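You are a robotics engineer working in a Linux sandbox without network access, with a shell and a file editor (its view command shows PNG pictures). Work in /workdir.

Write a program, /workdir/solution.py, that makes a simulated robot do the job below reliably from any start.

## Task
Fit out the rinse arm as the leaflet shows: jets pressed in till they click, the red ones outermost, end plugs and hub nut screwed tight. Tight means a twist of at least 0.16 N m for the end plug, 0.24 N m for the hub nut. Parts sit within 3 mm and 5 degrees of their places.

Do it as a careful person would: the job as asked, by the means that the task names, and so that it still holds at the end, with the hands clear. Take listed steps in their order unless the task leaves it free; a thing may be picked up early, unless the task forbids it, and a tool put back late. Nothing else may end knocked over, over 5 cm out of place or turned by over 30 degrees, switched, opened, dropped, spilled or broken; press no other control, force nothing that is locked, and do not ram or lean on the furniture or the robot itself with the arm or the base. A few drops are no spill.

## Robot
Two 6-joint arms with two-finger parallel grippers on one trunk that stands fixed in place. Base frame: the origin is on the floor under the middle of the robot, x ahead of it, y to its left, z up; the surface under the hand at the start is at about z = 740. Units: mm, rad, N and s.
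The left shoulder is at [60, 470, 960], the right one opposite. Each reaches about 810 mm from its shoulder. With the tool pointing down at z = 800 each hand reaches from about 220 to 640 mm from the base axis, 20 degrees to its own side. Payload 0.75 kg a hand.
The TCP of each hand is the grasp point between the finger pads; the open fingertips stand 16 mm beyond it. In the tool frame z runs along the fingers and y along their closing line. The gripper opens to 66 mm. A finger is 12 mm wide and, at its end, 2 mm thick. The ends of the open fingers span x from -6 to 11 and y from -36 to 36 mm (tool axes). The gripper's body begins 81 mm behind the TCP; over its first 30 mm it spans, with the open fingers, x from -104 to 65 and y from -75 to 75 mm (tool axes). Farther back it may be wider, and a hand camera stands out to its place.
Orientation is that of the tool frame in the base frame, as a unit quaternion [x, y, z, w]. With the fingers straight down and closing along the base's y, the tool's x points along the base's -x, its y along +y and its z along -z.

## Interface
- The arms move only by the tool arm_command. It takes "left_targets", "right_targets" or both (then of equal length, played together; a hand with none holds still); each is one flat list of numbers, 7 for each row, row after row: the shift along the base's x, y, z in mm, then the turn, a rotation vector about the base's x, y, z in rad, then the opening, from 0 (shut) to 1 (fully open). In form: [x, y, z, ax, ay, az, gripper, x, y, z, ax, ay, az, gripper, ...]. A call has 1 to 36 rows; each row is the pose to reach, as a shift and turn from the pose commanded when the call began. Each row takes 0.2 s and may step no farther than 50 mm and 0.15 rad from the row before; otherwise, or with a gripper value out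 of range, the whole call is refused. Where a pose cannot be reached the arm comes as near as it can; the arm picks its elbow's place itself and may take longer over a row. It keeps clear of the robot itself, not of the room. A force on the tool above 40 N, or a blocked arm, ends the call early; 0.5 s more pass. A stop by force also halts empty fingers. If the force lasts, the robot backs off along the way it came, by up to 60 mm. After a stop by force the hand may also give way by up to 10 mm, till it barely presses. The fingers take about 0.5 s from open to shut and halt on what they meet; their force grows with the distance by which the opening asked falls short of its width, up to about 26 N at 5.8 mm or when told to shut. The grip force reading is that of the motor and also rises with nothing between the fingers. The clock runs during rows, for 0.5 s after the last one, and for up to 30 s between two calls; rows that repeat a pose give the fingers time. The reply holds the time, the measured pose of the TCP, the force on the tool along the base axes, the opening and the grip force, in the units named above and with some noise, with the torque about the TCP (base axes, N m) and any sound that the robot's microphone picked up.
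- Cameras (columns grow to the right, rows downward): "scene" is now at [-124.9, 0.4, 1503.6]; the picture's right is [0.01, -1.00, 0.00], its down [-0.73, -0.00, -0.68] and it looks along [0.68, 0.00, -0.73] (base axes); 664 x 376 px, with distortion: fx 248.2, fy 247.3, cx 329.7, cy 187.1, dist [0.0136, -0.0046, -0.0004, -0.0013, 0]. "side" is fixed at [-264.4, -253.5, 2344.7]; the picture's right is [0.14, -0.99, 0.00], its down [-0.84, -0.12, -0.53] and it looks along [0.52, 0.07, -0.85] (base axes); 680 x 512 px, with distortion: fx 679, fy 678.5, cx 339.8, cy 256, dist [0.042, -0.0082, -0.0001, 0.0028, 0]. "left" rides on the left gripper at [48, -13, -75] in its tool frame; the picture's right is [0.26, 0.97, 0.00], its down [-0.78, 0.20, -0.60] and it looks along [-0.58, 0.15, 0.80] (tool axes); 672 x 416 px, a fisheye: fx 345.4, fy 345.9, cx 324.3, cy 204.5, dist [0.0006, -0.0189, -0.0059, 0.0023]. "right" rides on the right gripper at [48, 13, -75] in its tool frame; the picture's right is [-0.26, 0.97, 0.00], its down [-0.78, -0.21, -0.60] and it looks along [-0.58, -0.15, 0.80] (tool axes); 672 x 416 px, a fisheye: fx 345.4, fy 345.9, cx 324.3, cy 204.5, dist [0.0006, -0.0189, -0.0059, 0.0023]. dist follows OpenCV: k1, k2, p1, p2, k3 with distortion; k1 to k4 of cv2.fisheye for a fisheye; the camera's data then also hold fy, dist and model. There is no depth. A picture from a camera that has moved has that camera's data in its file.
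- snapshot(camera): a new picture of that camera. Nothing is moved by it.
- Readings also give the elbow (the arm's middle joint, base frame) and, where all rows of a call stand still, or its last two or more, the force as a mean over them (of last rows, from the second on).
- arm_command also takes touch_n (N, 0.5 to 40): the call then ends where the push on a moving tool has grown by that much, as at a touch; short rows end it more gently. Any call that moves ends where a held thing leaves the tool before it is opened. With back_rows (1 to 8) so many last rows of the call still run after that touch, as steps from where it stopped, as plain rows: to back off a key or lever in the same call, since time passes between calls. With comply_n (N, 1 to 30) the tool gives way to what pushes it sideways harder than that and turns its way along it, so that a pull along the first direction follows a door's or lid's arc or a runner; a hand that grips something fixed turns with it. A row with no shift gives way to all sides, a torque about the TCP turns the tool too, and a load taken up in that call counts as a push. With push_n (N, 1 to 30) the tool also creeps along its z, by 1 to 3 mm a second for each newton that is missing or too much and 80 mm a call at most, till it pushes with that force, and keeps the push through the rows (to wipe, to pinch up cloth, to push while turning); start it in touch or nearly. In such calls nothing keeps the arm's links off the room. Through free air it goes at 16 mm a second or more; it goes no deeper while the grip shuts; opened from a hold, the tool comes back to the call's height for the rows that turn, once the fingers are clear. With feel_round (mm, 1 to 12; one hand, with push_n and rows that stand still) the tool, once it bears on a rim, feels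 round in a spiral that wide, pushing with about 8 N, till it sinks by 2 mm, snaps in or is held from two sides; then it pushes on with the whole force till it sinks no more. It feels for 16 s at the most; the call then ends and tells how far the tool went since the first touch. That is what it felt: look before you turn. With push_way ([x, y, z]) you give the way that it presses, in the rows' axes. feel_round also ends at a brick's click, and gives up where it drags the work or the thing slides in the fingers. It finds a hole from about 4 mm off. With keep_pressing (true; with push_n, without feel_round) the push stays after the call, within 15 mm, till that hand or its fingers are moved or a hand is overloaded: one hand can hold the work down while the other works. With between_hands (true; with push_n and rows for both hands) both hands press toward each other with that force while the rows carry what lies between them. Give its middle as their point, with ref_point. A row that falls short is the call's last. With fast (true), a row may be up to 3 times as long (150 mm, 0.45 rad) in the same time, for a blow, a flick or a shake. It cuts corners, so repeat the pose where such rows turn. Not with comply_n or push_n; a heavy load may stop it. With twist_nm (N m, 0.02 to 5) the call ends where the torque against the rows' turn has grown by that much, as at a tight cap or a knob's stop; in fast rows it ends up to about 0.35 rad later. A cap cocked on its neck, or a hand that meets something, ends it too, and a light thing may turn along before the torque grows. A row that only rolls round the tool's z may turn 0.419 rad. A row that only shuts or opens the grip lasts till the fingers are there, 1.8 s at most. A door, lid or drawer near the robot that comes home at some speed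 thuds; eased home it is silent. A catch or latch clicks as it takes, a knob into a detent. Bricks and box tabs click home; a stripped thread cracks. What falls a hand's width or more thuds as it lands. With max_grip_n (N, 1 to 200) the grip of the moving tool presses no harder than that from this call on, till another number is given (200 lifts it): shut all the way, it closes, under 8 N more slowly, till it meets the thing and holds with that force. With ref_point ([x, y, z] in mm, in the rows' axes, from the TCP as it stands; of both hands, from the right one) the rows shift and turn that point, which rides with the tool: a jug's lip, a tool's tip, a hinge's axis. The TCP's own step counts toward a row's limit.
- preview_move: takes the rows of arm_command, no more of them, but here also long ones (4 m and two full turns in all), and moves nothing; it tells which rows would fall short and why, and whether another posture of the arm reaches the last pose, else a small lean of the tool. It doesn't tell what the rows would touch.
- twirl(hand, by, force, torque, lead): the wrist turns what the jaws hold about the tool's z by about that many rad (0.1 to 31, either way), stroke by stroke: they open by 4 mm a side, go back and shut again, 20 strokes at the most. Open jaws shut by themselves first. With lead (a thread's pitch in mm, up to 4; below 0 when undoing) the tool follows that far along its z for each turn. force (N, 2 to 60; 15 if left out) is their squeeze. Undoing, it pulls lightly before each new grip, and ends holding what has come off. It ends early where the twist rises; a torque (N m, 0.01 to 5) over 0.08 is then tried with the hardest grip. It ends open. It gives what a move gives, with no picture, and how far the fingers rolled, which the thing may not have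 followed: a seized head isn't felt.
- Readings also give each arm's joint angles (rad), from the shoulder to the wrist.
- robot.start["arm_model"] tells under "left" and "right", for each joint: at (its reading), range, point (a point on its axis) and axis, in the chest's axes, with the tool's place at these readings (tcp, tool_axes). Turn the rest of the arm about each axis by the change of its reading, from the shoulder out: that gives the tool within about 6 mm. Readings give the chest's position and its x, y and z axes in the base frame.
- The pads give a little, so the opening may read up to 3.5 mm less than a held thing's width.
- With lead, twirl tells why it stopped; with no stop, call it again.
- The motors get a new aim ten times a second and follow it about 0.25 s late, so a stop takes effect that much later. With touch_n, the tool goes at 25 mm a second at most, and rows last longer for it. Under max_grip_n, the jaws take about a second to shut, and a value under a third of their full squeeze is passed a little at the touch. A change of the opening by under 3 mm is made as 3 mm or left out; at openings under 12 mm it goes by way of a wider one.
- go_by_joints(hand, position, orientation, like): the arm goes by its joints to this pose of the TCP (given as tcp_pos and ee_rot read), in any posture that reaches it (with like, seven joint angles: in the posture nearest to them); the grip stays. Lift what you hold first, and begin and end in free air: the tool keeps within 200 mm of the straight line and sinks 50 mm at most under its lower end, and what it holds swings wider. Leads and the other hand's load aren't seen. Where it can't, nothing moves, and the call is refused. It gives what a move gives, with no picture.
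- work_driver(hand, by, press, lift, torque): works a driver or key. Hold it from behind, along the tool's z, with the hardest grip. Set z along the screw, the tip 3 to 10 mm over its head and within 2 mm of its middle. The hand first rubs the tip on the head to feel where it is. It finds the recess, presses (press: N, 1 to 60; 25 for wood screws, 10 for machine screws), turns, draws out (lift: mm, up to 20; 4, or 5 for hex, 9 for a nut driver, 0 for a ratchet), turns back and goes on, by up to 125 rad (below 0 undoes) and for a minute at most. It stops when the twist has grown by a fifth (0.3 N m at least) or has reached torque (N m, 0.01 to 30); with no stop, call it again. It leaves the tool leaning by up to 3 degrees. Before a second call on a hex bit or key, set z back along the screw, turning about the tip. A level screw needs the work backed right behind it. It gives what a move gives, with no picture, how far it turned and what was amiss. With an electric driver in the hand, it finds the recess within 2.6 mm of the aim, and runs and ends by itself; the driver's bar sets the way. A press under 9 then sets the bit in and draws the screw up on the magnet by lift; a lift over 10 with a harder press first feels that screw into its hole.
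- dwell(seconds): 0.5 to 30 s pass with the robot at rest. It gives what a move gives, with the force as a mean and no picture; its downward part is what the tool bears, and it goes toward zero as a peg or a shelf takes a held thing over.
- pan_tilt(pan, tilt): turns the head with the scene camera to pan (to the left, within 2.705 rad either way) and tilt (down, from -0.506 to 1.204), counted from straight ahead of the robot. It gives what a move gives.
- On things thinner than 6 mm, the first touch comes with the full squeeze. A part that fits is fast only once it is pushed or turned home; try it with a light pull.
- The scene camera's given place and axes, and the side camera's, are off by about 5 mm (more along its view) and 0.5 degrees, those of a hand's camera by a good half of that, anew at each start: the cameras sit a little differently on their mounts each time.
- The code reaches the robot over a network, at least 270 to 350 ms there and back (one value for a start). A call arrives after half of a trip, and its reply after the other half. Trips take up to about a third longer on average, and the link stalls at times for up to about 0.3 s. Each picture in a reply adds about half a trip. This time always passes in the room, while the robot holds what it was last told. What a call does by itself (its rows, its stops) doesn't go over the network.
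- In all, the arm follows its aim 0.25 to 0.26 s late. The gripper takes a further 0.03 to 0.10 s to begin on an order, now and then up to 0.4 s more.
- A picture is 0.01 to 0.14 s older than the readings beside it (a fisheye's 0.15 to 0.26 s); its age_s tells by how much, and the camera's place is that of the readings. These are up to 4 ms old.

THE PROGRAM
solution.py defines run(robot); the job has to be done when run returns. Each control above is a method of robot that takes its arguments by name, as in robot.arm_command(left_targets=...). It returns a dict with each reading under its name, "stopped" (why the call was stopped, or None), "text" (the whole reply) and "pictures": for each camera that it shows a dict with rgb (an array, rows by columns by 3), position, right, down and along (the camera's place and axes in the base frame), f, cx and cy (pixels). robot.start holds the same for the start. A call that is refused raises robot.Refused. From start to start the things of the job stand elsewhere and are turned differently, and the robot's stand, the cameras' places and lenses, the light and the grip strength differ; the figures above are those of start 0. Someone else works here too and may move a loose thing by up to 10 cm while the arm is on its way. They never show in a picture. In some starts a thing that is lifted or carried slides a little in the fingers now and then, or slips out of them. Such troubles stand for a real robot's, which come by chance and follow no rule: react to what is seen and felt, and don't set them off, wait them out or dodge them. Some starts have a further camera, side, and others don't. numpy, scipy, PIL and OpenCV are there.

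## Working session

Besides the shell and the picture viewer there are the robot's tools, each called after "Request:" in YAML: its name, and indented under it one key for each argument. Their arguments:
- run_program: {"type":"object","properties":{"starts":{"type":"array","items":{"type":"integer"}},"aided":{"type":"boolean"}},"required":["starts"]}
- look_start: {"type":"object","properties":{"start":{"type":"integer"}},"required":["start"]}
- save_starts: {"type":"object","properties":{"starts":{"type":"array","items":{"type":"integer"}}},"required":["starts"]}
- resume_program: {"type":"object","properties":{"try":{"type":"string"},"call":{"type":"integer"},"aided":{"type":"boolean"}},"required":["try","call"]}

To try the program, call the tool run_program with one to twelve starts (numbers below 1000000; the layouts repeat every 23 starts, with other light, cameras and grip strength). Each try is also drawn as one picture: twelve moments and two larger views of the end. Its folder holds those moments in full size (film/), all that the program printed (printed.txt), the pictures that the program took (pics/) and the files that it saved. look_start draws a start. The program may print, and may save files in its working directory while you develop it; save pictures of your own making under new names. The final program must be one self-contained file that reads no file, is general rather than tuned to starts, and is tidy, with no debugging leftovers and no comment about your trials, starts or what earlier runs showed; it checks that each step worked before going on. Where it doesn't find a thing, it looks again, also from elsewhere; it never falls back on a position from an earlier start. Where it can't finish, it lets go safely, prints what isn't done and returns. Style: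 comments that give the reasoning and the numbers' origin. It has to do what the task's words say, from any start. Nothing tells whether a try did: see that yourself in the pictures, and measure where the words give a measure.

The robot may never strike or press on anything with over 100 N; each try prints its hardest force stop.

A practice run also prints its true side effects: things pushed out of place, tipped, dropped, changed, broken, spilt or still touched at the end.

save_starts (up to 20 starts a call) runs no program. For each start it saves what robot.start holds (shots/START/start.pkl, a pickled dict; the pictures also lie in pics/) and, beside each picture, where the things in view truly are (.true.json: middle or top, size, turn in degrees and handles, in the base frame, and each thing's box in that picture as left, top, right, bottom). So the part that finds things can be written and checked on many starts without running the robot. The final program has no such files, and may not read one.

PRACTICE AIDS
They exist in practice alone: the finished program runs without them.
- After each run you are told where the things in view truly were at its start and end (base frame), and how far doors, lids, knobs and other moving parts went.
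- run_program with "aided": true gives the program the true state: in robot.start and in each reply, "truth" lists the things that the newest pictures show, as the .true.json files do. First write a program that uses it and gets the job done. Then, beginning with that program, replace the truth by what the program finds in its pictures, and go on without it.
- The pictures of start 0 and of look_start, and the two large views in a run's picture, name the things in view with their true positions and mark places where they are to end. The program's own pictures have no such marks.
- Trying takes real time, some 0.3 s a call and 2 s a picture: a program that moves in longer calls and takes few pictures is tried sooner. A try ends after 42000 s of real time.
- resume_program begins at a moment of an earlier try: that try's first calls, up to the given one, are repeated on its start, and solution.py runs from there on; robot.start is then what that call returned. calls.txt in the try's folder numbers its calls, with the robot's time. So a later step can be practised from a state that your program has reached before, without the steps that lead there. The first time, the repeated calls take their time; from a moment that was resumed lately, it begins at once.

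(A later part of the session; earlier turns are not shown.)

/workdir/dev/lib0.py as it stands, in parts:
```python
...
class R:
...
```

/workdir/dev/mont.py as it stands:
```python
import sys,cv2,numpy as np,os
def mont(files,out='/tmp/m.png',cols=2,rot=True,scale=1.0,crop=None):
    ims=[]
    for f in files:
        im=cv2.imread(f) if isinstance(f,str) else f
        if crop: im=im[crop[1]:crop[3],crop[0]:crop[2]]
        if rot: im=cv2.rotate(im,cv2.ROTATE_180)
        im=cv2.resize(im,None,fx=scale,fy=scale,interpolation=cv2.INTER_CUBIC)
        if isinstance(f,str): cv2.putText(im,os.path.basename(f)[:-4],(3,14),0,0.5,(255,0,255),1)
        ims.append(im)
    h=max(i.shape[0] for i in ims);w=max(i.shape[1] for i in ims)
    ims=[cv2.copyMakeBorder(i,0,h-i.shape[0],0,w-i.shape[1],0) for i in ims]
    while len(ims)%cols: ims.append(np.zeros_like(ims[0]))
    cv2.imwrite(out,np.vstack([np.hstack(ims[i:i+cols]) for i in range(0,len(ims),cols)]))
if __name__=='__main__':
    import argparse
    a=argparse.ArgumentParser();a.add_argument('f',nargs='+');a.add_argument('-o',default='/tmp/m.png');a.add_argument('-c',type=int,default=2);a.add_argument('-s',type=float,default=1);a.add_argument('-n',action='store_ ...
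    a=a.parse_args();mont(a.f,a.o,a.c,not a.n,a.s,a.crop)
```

View /tmp/m.png

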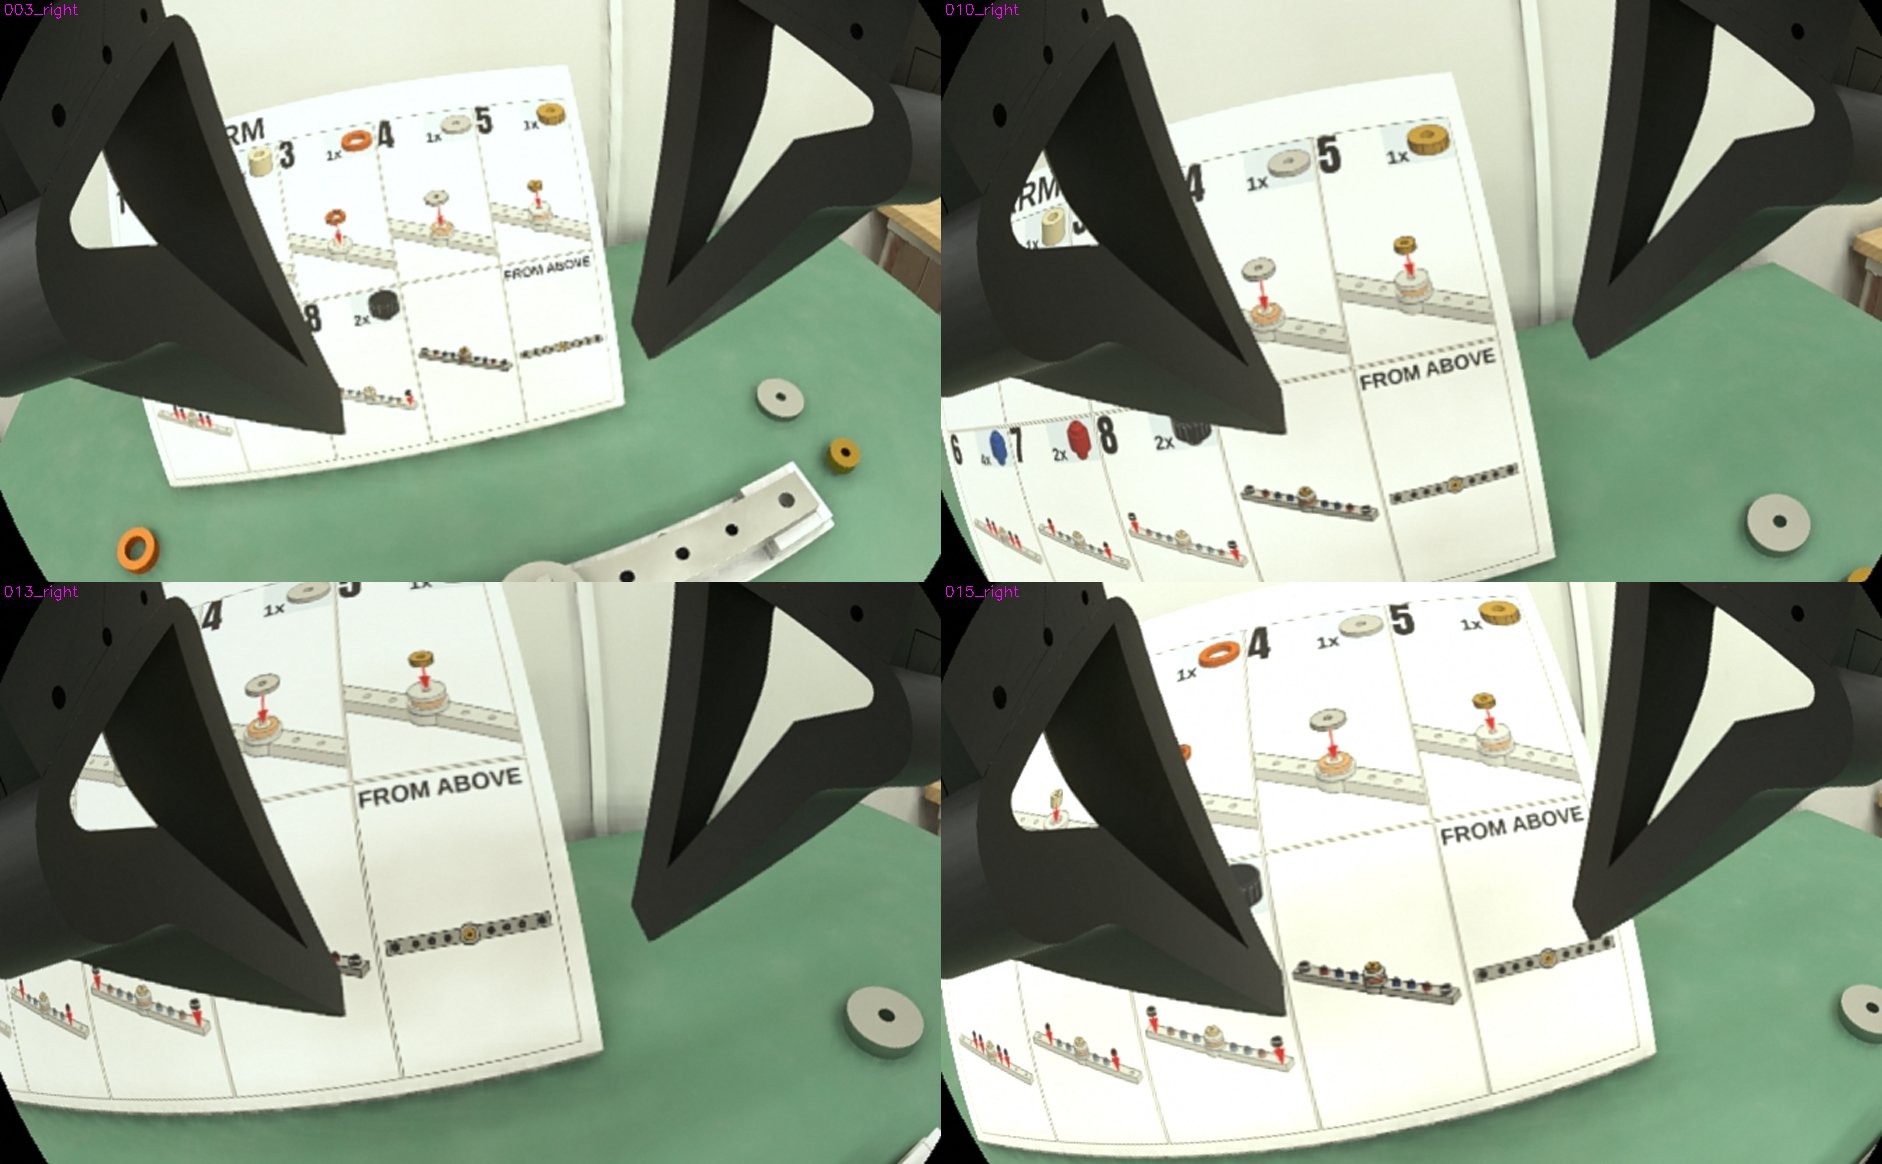

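View /tmp/m2.png

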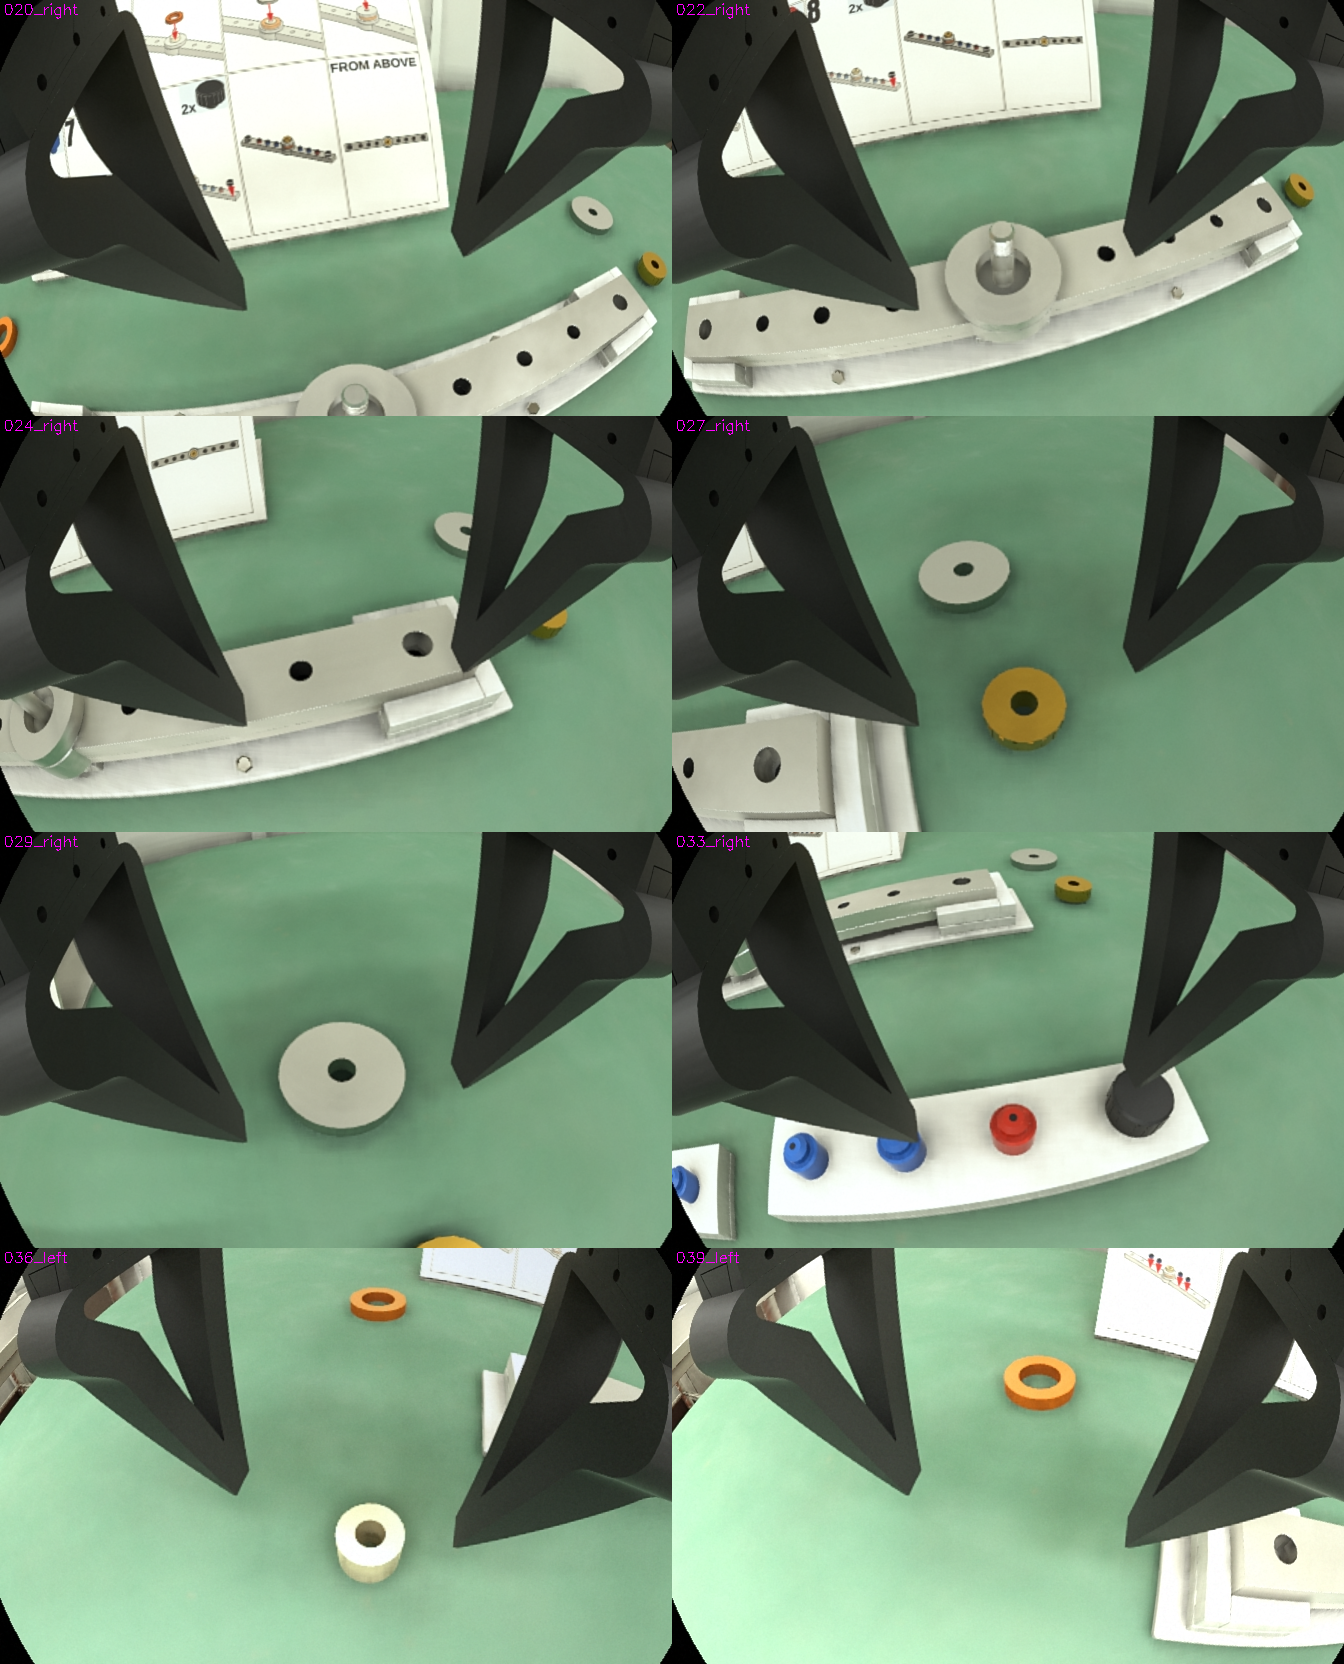

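```bash
cd /workdir; python3 -c "
import pickle,numpy as np
L=pickle.load(open('runs/003_start0/log.pkl','rb'))
n,k,o=L[18]
print(o.keys()); print(o['truth'] if 'truth' in o else None)
n,k,o=L[17]
print(o.keys()); print(o.get('truth'))
print(L[31][2]['text'])
from scipy.spatial.transform import Rotation as Rot
for s in range(8):
    d=pickle.load(open(f'shots/{s}/start.pkl','rb'))
    for h in ['left','right']:
        p=d['pictures'][h]; R=Rot.from_quat(d[h+'_ee_rot']).as_matrix()
        print(s,h,p['f'],p['fy'],p['cx'],p['cy'],p['dist'],np.round(R.T@(p['position']-d[h+'_tcp_pos']),1),np.round(R.T@p['along'],3),np.round(R.T@p['right'],3),d[h+'_finger_gap'])
        P=np.array(d['arm_model'][h]['point']); print('    ',P[1],np.round([np.linalg.norm(P[3]-P[1]),np.linalg.norm(P[5]-P[3]),np.linalg.norm(P[5]-d['arm_model'][h]['tcp'])],1))
"; cd runs/003_start0; python3 /workdir/dev/mont.py pics/043_side.png film/11_41s.png -n -s 1.4 -o /tmp/m.png
```

```text
dict_keys(['stopped', 'text', 'taken', 'truth', 'pictures'])
[{'name': 'bearing bush', 'centre': [490.0, 129.0, 750.0], 'size': [25.0, 25.0, 20.0], 'yaw': -87.0, 'tilt': 0, 'foot_top_z': [740.0, 760.0]}, {'name': 'hub seal', 'centre': [687.0, 166.0, 744.0], 'size': [44.0, 44.0, 9.0], 'yaw': -125.0, 'tilt': 0, 'foot_top_z': [740.0, 749.0]}, {'name': 'hub cover', 'centre': [687.0, -425.0, 744.0], 'size': [50.0, 50.0, 8.0], 'yaw': -95.0, 'tilt': 0, 'foot_top_z': [740.0, 748.0]}, {'name': 'red drive jet', 'centre': [386.0, -105.0, 760.0], 'size': [18.0, 18.0, 25.0], 'yaw': -88.0, 'tilt': 0, 'foot_top_z': [748.0, 773.0]}, {'name': 'blue fan jet', 'centre': [384.0, -60.0, 760.0], 'size': [18.0, 18.0, 25.0], 'yaw': -88.0, 'tilt': 0, 'foot_top_z': [748.0, 773.0]}, {'name': 'blue fan jet', 'centre': [388.0, -150.0, 760.0], 'size':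 [18.0, 18.0, 25.0], 'yaw': -88.0, 'tilt': 0, 'foot_top_z': [748.0, 773.0]}, {'name': 'blue fan jet', 'centre': [396.0, -284.0, 760.0], 'size': [18.0, 18.0, 25.0], 'yaw': -93.0, 'tilt': 0, 'foot_top_z': [748.0, 773.0]}, {'name': 'blue fan jet', 'centre': [398.0, -239.0, 760.0], 'size': [18.0, 18.0, 25.0], 'yaw': -93.0, 'tilt': 0, 'foot_top_z': [748.0, 773.0]}, {'name': 'red drive jet', 'centre': [394.0, -329.0, 760.0], 'size': [18.0, 18.0, 25.0], 'yaw': -93.0, 'tilt': 0, 'foot_top_z': [748.0, 773.0]}, {'name': 'end plug', 'centre': [382.0, -5.0, 759.0], 'size': [28.0, 28.0, 22.0], 'yaw': -88.0, 'tilt': 0, 'foot_top_z': [748.0, 770.0]}, {'name': 'end plug', 'centre': [391.0, -384.0, 759.0], 'size': [28.0, 28.0, 22.0], 'yaw': -93.0, 'tilt': 0, 'foot_top_z': [748.0, 770.0]}, {'name': 'hub nut', 'centre': [599.0, -435.0, 747.0], 'size': [32.0, 32.0, 15.0], 'yaw': -127.0, 'tilt': 0, 'foot_top_z': [740.0, 755.0]}, {'name': 'rinse arm', 'centre': [585.0, -150.0, 785.0], 'size': [420.0, 54.0, 62.0], 'yaw': -90.0, 'tilt': 0, 'foot_top_z': [754.0, 816.0]}, {'name': 'left jet rack', 'centre': [385.0, -75.0, 748.0], 'size': [200.0, 50.0, 16.0], 'yaw': -88.0, 'tilt': 0, 'foot_top_z': [740.0, 756.0]}, {'name': 'right jet rack', 'centre': [395.0, -314.0, 748.0], 'size': [200.0, 50.0, 16.0], 'yaw': -93.0, 'tilt': 0, 'foot_top_z': [740.0, 756.0]}, {'name': 'leaflet', 'centre': [846.0, -74.0, 873.0], 'size': [420.0, 193.0, 265.0], 'yaw': -92.0, 'tilt': 0, 'foot_top_z': [740.0, 1005.0]}]
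dict_keys(['stopped', 'text', 't', 'left_tcp_pos', 'left_ee_rot', 'left_force', 'left_ft_torque', 'left_finger_gap', 'left_finger_force', 'left_joint angles', 'left_elbow', 'right_tcp_pos', 'right_ee_rot', 'right_force', 'right_ft_torque', 'right_finger_gap', 'right_finger_force', 'right_joint angles', 'right_elbow', "right joints allow a turn about the tool's z of", 'chest position', 'chest axes', 'head pan, tilt', 'truth', 'pictures'])
[{'name': 'bearing bush', 'centre': [490.0, 129.0, 750.0], 'size': [25.0, 25.0, 20.0], 'yaw': -87.0, 'tilt': 0, 'foot_top_z': [740.0, 760.0]}, {'name': 'hub seal', 'centre': [687.0, 166.0, 744.0], 'size': [44.0, 44.0, 9.0], 'yaw': -125.0, 'tilt': 0, 'foot_top_z': [740.0, 749.0]}, {'name': 'hub cover', 'centre': [687.0, -425.0, 744.0], 'size': [50.0, 50.0, 8.0], 'yaw': -95.0, 'tilt': 0, 'foot_top_z': [740.0, 748.0]}, {'name': 'red drive jet', 'centre': [386.0, -105.0, 760.0], 'size': [18.0, 18.0, 25.0], 'yaw': -88.0, 'tilt': 0, 'foot_top_z': [748.0, 773.0]}, {'name': 'blue fan jet', 'centre': [384.0, -60.0, 760.0], 'size': [18.0, 18.0, 25.0], 'yaw': -88.0, 'tilt': 0, 'foot_top_z': [748.0, 773.0]}, {'name': 'blue fan jet', 'centre': [388.0, -150.0, 760.0], 'size': [18.0, 18.0, 25.0], 'yaw': -88.0, 'tilt': 0, 'foot_top_z': [748.0, 773.0]}, {'name': 'blue fan jet', 'centre': [396.0, -284.0, 760.0], 'size': [18.0, 18.0, 25.0], 'yaw': -93.0, 'tilt': 0, 'foot_top_z': [748.0, 773.0]}, {'name': 'blue fan jet', 'centre': [398.0, -239.0, 760.0], 'size': [18.0, 18.0, 25.0], 'yaw': -93.0, 'tilt': 0, 'foot_top_z': [748.0, 773.0]}, {'name': 'red drive jet', 'centre': [394.0, -329.0, 760.0], 'size': [18.0, 18.0, 25.0], 'yaw': -93.0, 'tilt': 0, 'foot_top_z': [748.0, 773.0]}, {'name': 'end plug', 'centre': [382.0, -5.0, 759.0], 'size': [28.0, 28.0, 22.0],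 'yaw': -88.0, 'tilt': 0, 'foot_top_z': [748.0, 770.0]}, {'name': 'end plug', 'centre': [391.0, -384.0, 759.0], 'size': [28.0, 28.0, 22.0], 'yaw': -93.0, 'tilt': 0, 'foot_top_z': [748.0, 770.0]}, {'name': 'hub nut', 'centre': [599.0, -435.0, 747.0], 'size': [32.0, 32.0, 15.0], 'yaw': -127.0, 'tilt': 0, 'foot_top_z': [740.0, 755.0]}, {'name': 'rinse arm', 'centre': [585.0, -150.0, 785.0], 'size': [420.0, 54.0, 62.0], 'yaw': -90.0, 'tilt': 0, 'foot_top_z': [754.0, 816.0]}, {'name': 'left jet rack', 'centre': [385.0, -75.0, 748.0], 'size': [200.0, 50.0, 16.0], 'yaw': -88.0, 'tilt': 0, 'foot_top_z': [740.0, 756.0]}, {'name': 'right jet rack', 'centre': [395.0, -314.0, 748.0], 'size': [200.0, 50.0, 16.0], 'yaw': -93.0, 'tilt': 0, 'foot_top_z': [740.0, 756.0]}, {'name': 'leaflet', 'centre': [846.0, -74.0, 873.0], 'size': [420.0, 193.0, 265.0], 'yaw': -92.0, 'tilt': 0, 'foot_top_z': [740.0, 1005.0]}]
t: 37.7
left_tcp_pos: [572.2, 143.0, 809.8]
left_ee_rot: [-0.001, 1.0, -0.011, 0.015]
left_force: [18.6, -11.3, -4.1]
left_ft_torque: [0.11, 0.14, -0.01]
left_finger_gap: 66.1
left_finger_force: 0.0
left_joint angles: [0.567, 1.19, 0.0, 0.403, 0.003, 1.513, 0.567]
left_elbow: [314.0, 309.3, 1016.0]
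left hand out of reach, approached as far as the arm can: row 3 (row 3: joint 2 at its end (1 is at the shoulder); short by 31.0 mm and 0.0 rad)
right_tcp_pos: [350.0, -331.1, 951.1]
right_ee_rot: [0.003, 1.0, -0.001, -0.001]
right_force: [2.9, 2.4, 1.2]
right_ft_torque: [-0.12, 0.22, 0.03]
right_finger_gap: 66.1
right_finger_force: 0.1
right_joint angles: [0.447, -0.052, 0.0, 2.005, 0.0, 1.192, 0.454]
right_elbow: [98.9, -451.0, 1263.0]
left joints allow a turn about the tool's z of: [3.491, -2.443]
chest position: [-0.0, -0.0, 960.0]
chest axes: [[1.0, 0.0, 0.0], [0.0, 1.0, 0.0], [0.0, 0.0, 1.0]]
head pan, tilt: [0.005, 0.82]
stops so far: 1, the hardest at 40 N
stopped in row 4 (left hand): the force on the tool passed its limit at 40 N (the readings are from after the stop); the commanded pose is now the measured one
0 left 345.4 345.9 324.3 204.5 [ 0.0006 -0.0189 -0.0059  0.0023] [ 49.7 -11.3 -74.5] [-0.577  0.152  0.802] [0.255 0.967 0.   ] 66.1
     [ 60. 470.   0.] [305.9 300.  199.7]
0 right 345.4 345.9 324.3 204.5 [ 0.0006 -0.0189 -0.0059  0.0023] [ 48.6  12.7 -74.9] [-0.577 -0.154  0.802] [-0.258  0.966 -0.   ] 66.1
     [  60. -470.    0.] [305.9 300.  199.7]
1 left 345.4 345.9 324.3 204.5 [ 0.0006 -0.0189 -0.0059  0.0023] [ 47.6 -14.5 -74.8] [-0.574  0.153  0.804] [ 0.257  0.967 -0.001] 66.1
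     [ 60. 470.   0.] [305.9 299.9 199.7]
1 right 345.4 345.9 324.3 204.5 [ 0.0006 -0.0189 -0.0059  0.0023] [ 47.7  12.7 -75.1] [-0.575 -0.152  0.804] [-0.256  0.967 -0.001] 66.1
     [  60. -470.    0.] [305.9 300.  199.7]
2 left 345.4 345.9 324.3 204.5 [ 0.0006 -0.0189 -0.0059  0.0023] [ 46.9 -12.1 -74.4] [-0.576  0.152  0.803] [0.257 0.966 0.001] 66.0
     [ 60. 470.   0.] [305.9 300.  199.7]
2 right 345.4 345.9 324.3 204.5 [ 0.0006 -0.0189 -0.0059  0.0023] [ 48.3  13.4 -75.1] [-0.577 -0.154  0.802] [-0.257  0.966  0.001] 66.0
     [  60. -470.    0.] [305.9 300.  199.8]
3 left 345.4 345.9 324.3 204.5 [ 0.0006 -0.0189 -0.0059  0.0023] [ 49.2 -13.9 -74.6] [-0.577  0.152  0.802] [ 0.255  0.967 -0.   ] 66.1
     [ 60. 470.   0.] [305.8 300.  199.7]
3 right 345.4 345.9 324.3 204.5 [ 0.0006 -0.0189 -0.0059  0.0023] [ 47.8  12.3 -74.8] [-0.577 -0.155  0.802] [-0.258  0.966  0.002] 66.1
     [  60. -470.    0.] [305.9 299.9 199.7]
4 left 345.4 345.9 324.3 204.5 [ 0.0006 -0.0189 -0.0059  0.0023] [ 46.4 -13.5 -74.5] [-0.577  0.154  0.802] [ 0.256  0.967 -0.001] 65.9
     [ 60. 470.   0.] [305.9 300.1 199.7]
4 right 345.4 345.9 324.3 204.5 [ 0.0006 -0.0189 -0.0059  0.0023] [ 48.   13.1 -75. ] [-0.577 -0.154  0.802] [-0.257  0.966  0.001] 65.9
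     [  60. -470.    0.] [305.8 300.  199.7]
5 left 345.4 345.9 324.3 204.5 [ 0.0006 -0.0189 -0.0059  0.0023] [ 50.3 -11.8 -73.8] [-0.577  0.151  0.803] [0.254 0.967 0.001] 66.0
     [ 60. 470.   0.] [305.9 300.  199.7]
5 right 345.4 345.9 324.3 204.5 [ 0.0006 -0.0189 -0.0059  0.0023] [ 48.7  12.6 -75. ] [-0.575 -0.153  0.804] [-0.257  0.966 -0.   ] 66.0
     [  60. -470.    0.] [305.9 300.  199.7]
6 left 345.4 345.9 324.3 204.5 [ 0.0006 -0.0189 -0.0059  0.0023] [ 47.9 -11.2 -74.8] [-0.575  0.152  0.804] [0.256 0.967 0.   ] 66.1
     [ 60. 470.   0.] [305.8 300.1 199.7]
6 right 345.4 345.9 324.3 204.5 [ 0.0006 -0.0189 -0.0059  0.0023] [ 48.2  13.  -75.1] [-0.575 -0.154  0.803] [-0.256  0.966  0.002] 66.1
     [  60. -470.    0.] [305.9 300.  199.8]
7 left 345.4 345.9 324.3 204.5 [ 0.0006 -0.0189 -0.0059  0.0023] [ 48.  -14.5 -74.7] [-0.577  0.155  0.802] [ 0.258  0.966 -0.001] 66.0
     [ 60. 470.   0.] [305.9 300.  199.7]
7 right 345.4 345.9 324.3 204.5 [ 0.0006 -0.0189 -0.0059  0.0023] [ 47.9  13.1 -74.7] [-0.578 -0.153  0.801] [-0.256  0.967  0.   ] 66.0
     [  60. -470.    0.] [305.9 300.  199.7]
```

View /tmp/m.png

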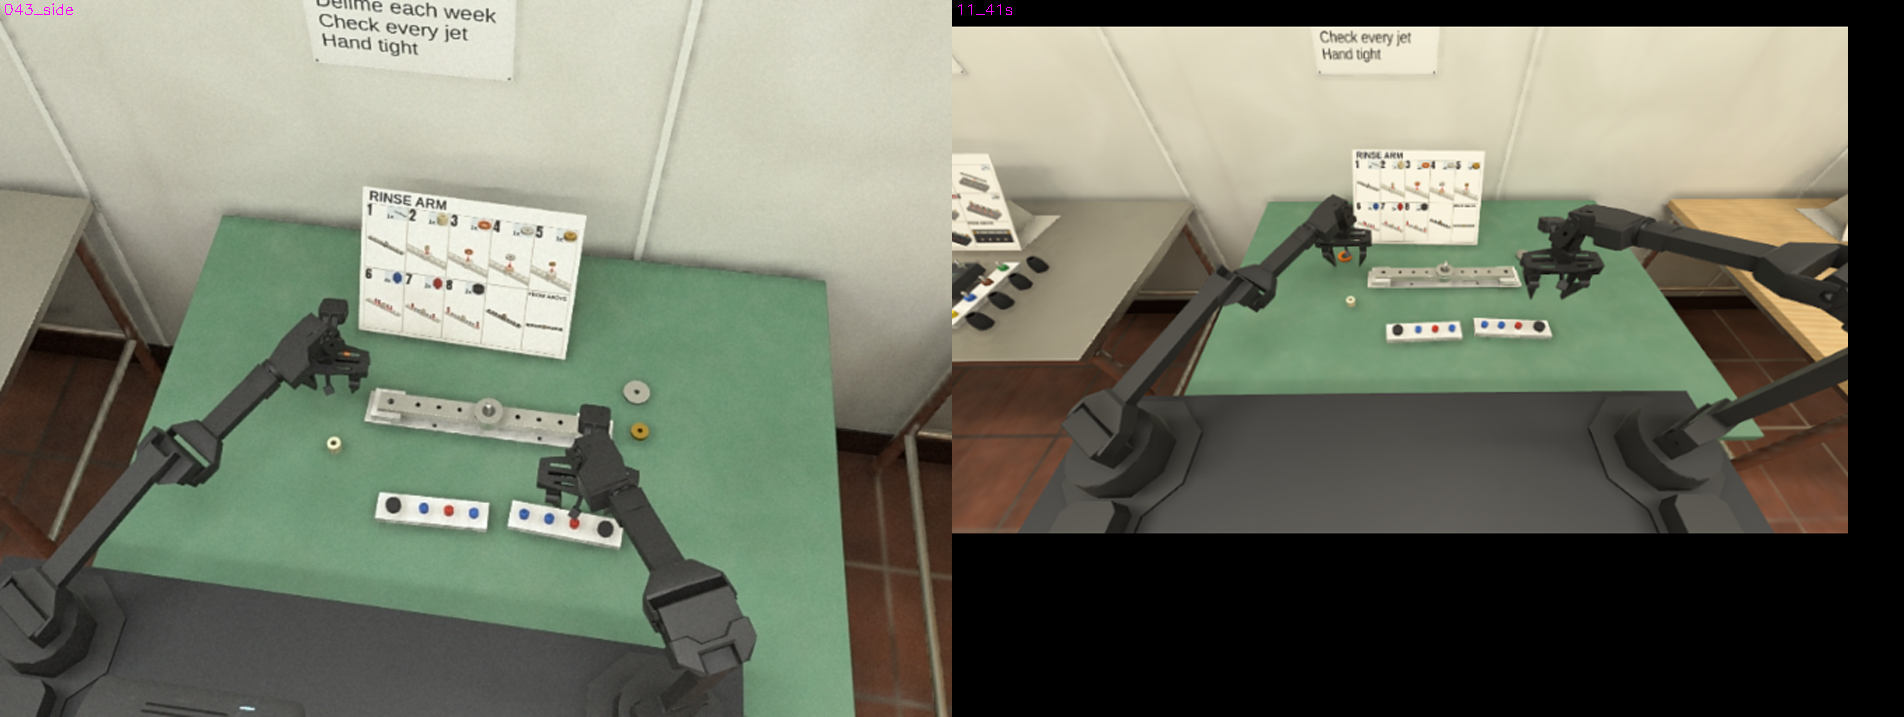

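```bash
cd /workdir; python3 -c "
import pickle,numpy as np,cv2
from scipy.spatial.transform import Rotation as Rot
L=pickle.load(open('runs/003_start0/log.pkl','rb'))
last=None
for n,k,o in L:
    if n=='arm_command': last=o
    elif k['camera'] in('left','right'):
        h=k['camera'];p=o['pictures'][h];R=Rot.from_quat(last[h+'_ee_rot']).as_matrix()
        print(h,np.round(R.T@(p['position']-last[h+'_tcp_pos']),1),np.round(R.T@p['along'],3),np.round(R.T@p['right'],3),p['age_s'])
import sys;sys.path.insert(0,'dev')
from mont import mont
ims=[]
for s in range(12):
    d=pickle.load(open(f'shots/{s}/start.pkl','rb'))
    ims.append(d['pictures']['right']['rgb'][:,:,::-1].copy())
mont(ims,cols=3,rot=False)
"
```

```text
right [ 48.1  12.8 -75.3] [-0.578 -0.154  0.802] [-0.258  0.966 -0.001] 0.237
right [ 48.6  12.9 -75.1] [-0.577 -0.156  0.802] [-0.258  0.966  0.003] 0.239
right [ 48.5  12.3 -75.2] [-0.577 -0.154  0.802] [-0.257  0.966  0.   ] 0.242
right [ 48.8  12.8 -75. ] [-0.578 -0.153  0.801] [-0.255  0.967 -0.   ] 0.222
right [ 48.1  12.6 -75.4] [-0.576 -0.154  0.803] [-0.257  0.966  0.001] 0.244
right [ 47.2  11.4 -75.2] [-0.577 -0.157  0.801] [-0.26   0.966  0.002] 0.242
right [ 48.3  12.6 -75.1] [-0.576 -0.154  0.803] [-0.257  0.966  0.   ] 0.251
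right [ 49.5  12.2 -75.7] [-0.573 -0.157  0.804] [-0.258  0.966  0.005] 0.239
right [ 49.2  12.4 -76.1] [-0.576 -0.153  0.803] [-0.257  0.966 -0.   ] 0.251
right [ 49.1  13.1 -74.3] [-0.576 -0.153  0.803] [-0.256  0.967  0.001] 0.225
right [ 47.9  13.8 -74.7] [-0.577 -0.153  0.802] [-0.255  0.967  0.001] 0.223
right [ 48.4  12.5 -75.3] [-0.579 -0.154  0.801] [-0.257  0.966 -0.001] 0.245
right [ 48.8  12.4 -74.8] [-0.576 -0.152  0.803] [-0.257  0.966 -0.002] 0.25
left [ 48.8 -11.4 -74.2] [-0.577  0.152  0.802] [0.256 0.967 0.001] 0.224
left [ 49.1 -11.  -75.4] [-0.577  0.151  0.802] [0.255 0.967 0.001] 0.244
left [ 49.  -11.2 -75.5] [-0.577  0.151  0.803] [0.256 0.967 0.002] 0.237
```

View /tmp/m.png

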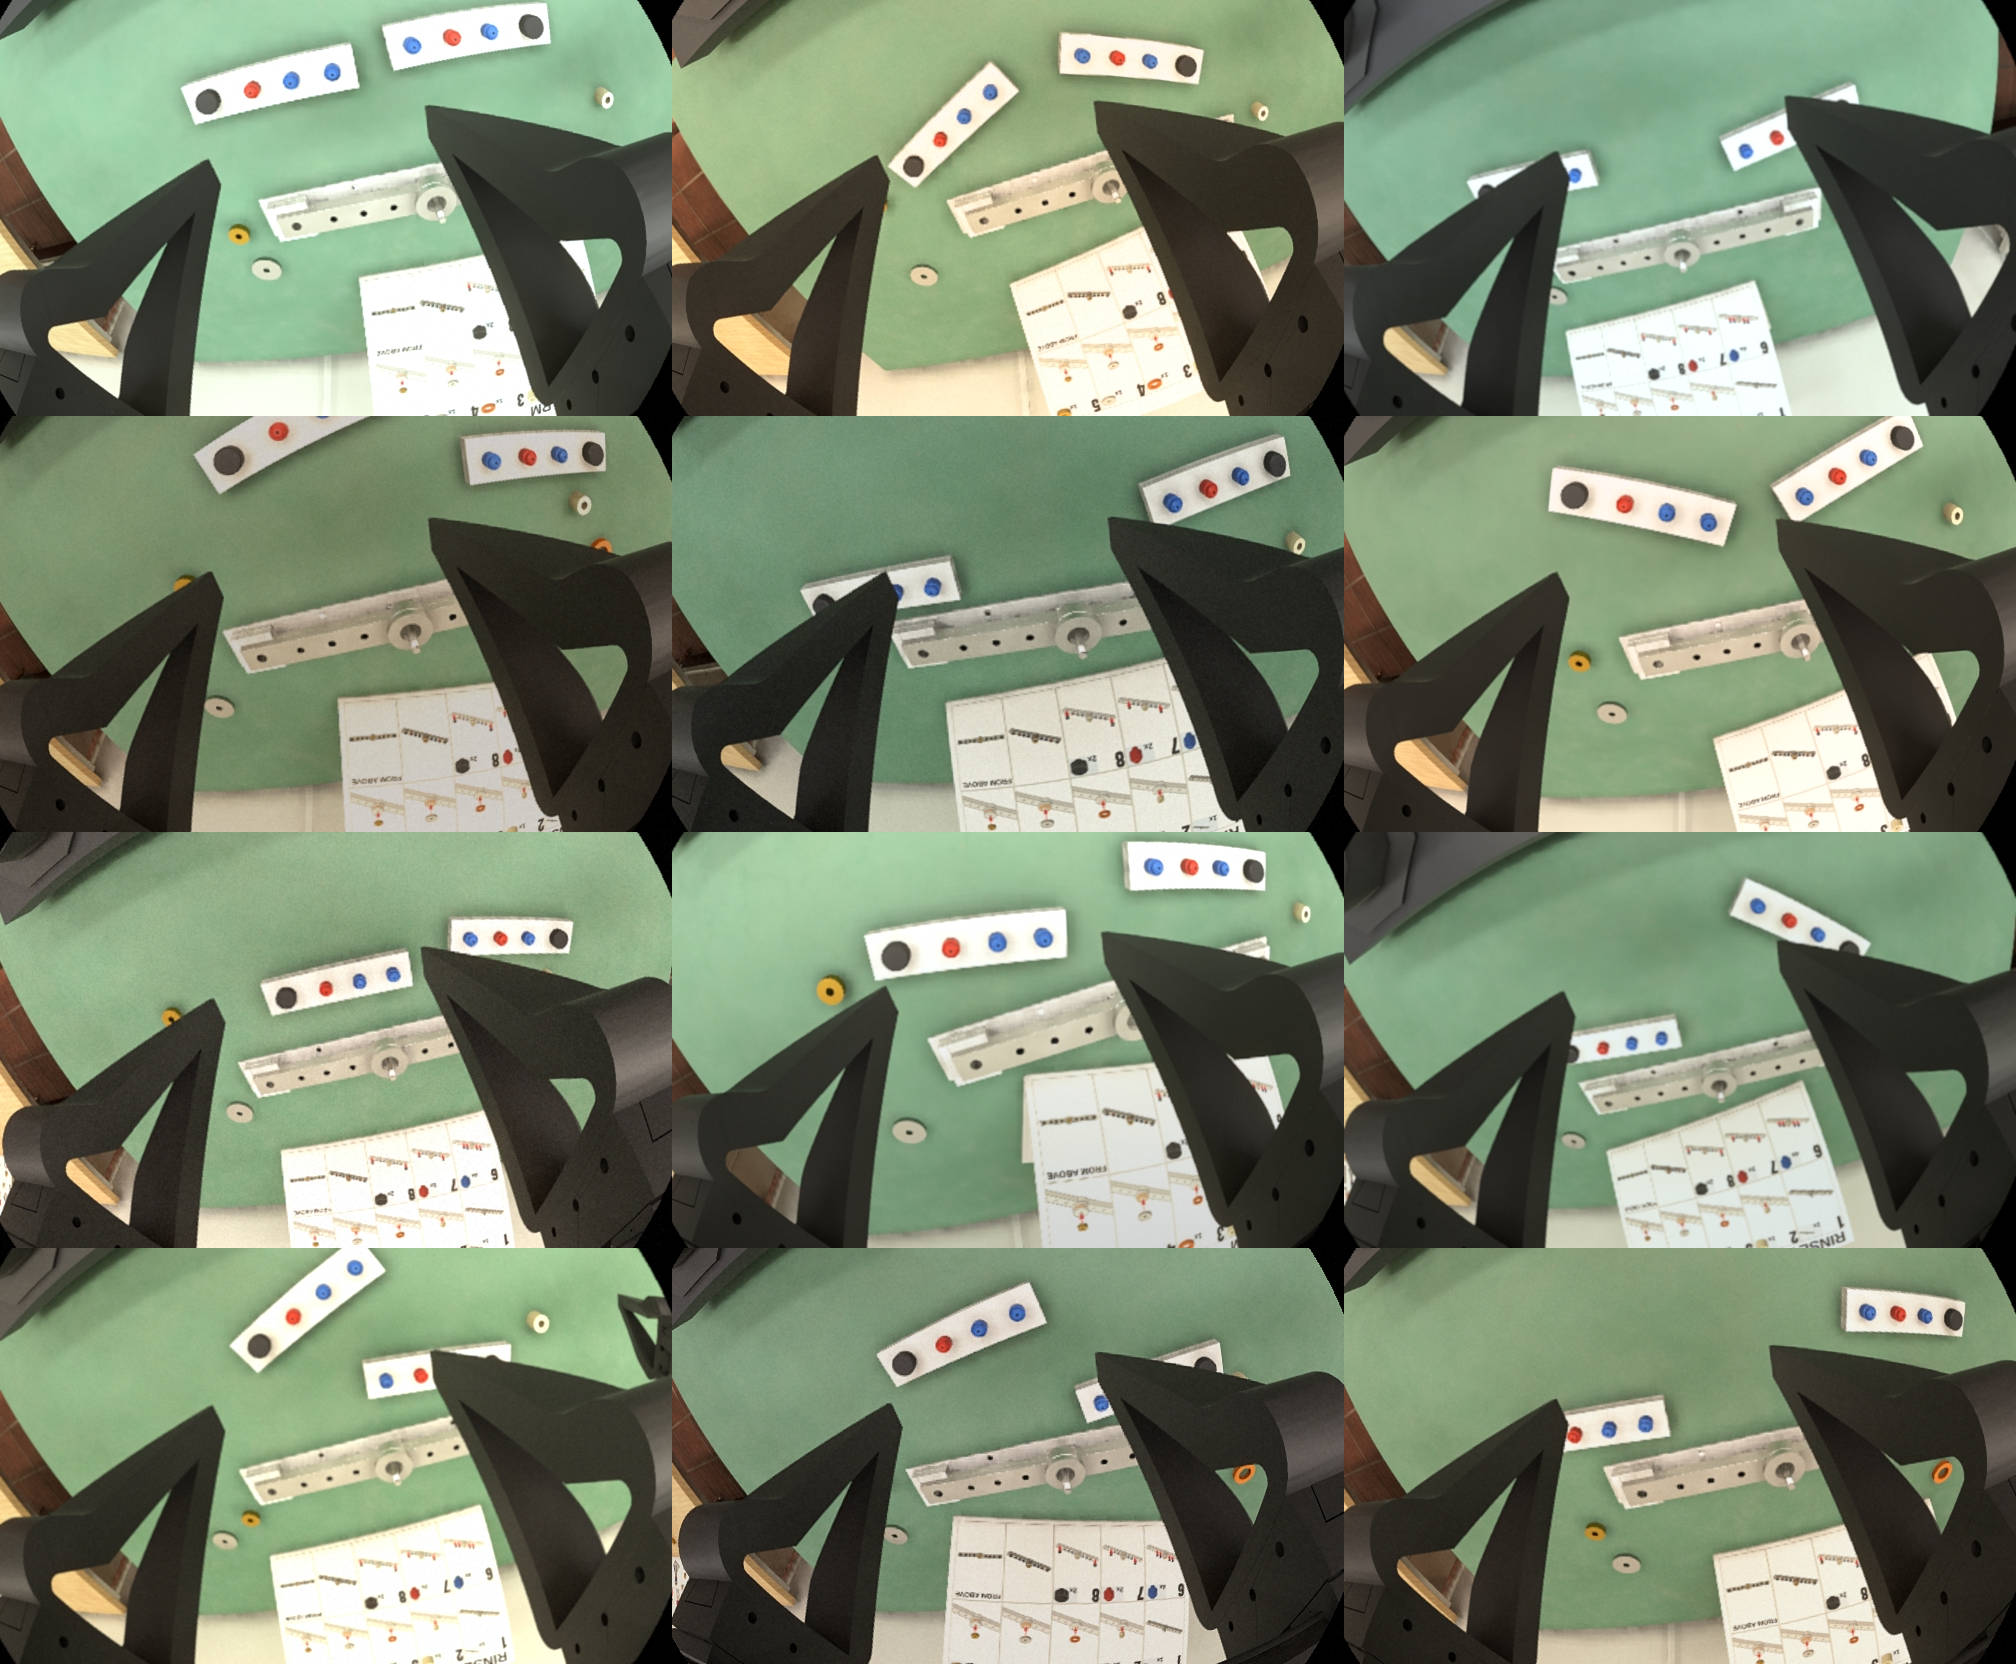

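```bash
cd /workdir; grep leaflet truths.txt; cat > dev/lib0.py <<'EOF'
import numpy as np, cv2, pickle, time
from scipy.spatial.transform import Rotation as Rot
DOWN = np.array([[-1,0,0],[0,1,0],[0,0,-1.]])
LOG=[]
SH={'left':np.array([60,470,960.]),'right':np.array([60,-470,960.])}
class R:
    def __init__(s, robot):
        s.r=robot; s.last=robot.start; s.grip={h:min(1,robot.start[h+'_finger_gap']/66) for h in SH}
        s.cmd={h:s.pose(h) for h in SH}
        LOG.append(('start',{},robot.start,dict(s.cmd)))
    def pose(s,h):
        return np.array(s.last[h+'_tcp_pos']), Rot.from_quat(s.last[h+'_ee_rot']).as_matrix()
    def call(s,name,**k):
        t=time.time()
        out=getattr(s.r,name)(**k)
        if 'left_tcp_pos' in out: s.last=out
        h=k.get('hand') or ('left' if 'left_targets' in k else 'right')
        if 'commanded pose is now the measured' in out['text']: s.cmd[h]=s.pose(h)
        LOG.append((name,k,out,dict(s.cmd)))
        if name!='snapshot':
            p,Rm=s.pose(h)
            print(len(LOG)-1,name,{a:b for a,b in k.items() if 'targets' not in a and a not in('position','orientation','like')},'t',out.get('t'),'p',p,'err',np.round(p-s.cmd[h][0],1),np.round(np.degrees(Rot.from_matrix(Rm@s.cmd[h][1].T).as_rotvec()),1),'F',out.get(h+'_force'),out.get(h+'_ft_torque'),'g',out.get(h+'_finger_gap'),out.get(h+'_finger_force'),'q',out.get(h+'_joint angles'))
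            for l in out['text'].split('\n'):
                if not l.startswith(('t:','left_','right_','chest','head','left joints','right joints','stops so')): print('      >>',l)
        return out
    def rel(s,h,d=(0,0,0),rv=(0,0,0),g=None,step=25,rstep=0.1,hold=0,**k):
        d=np.array(d,float); rv=np.array(rv,float)
        if g is not None: s.grip[h]=g
        n=max(1,int(np.ceil(max(np.linalg.norm(d)/step,np.linalg.norm(rv)/rstep))))
        rows=[]
        for i in list(range(1,n+1))+[n]*hold:
            rows+= list(d*i/n)+list(rv*i/n)+[s.grip[h]]
        s.cmd[h]=(s.cmd[h][0]+d,Rot.from_rotvec(rv).as_matrix()@s.cmd[h][1])
        return s.call('arm_command',**{h+'_targets':[float(x) for x in rows]},**k)
    def go(s,h,p,Rm=DOWN,**k):
        p0,R0=s.cmd[h]
        return s.rel(h,np.array(p)-p0,Rot.from_matrix(Rm@R0.T).as_rotvec(),**k)
    def joints(s,h,p,Rm=DOWN,**k):
        s.cmd[h]=(np.array(p,float),Rm)
        return s.call('go_by_joints',hand=h,position=[float(x) for x in p],orientation=[float(x) for x in Rot.from_matrix(Rm).as_quat()],**k)
    def snap(s,c):
        return s.call('snapshot',camera=c)
def ori(yaw=0,pitch=0,roll=0):
    return Rot.from_euler('xyz',[roll,-pitch,yaw],degrees=True).as_matrix()@DOWN
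def radial(h,p): return np.degrees(np.arctan2(p[1]-SH[h][1],p[0]-SH[h][0]))
def save():
    pickle.dump(LOG,open('log.pkl','wb'))
EOF
cat dev/lib0.py > solution.py; cat >> solution.py <<'EOF'
def run(robot):
    r=R(robot)
    h='right'
    r.joints(h,[450,-300,850])
    r.rel(h,hold=4); r.rel(h,hold=10)
    for ax in range(3):
        for sg in (1,-1):
            for i in range(6):
                d=np.zeros(3); d[ax]=sg*2
                r.rel(h,d)
    for ax in range(3):
        for sg in (1,-1):
            for i in range(4):
                d=np.zeros(3); d[ax]=sg*0.01
                r.rel(h,rv=d)
    save()
EOF
```

```text
(no output)
```

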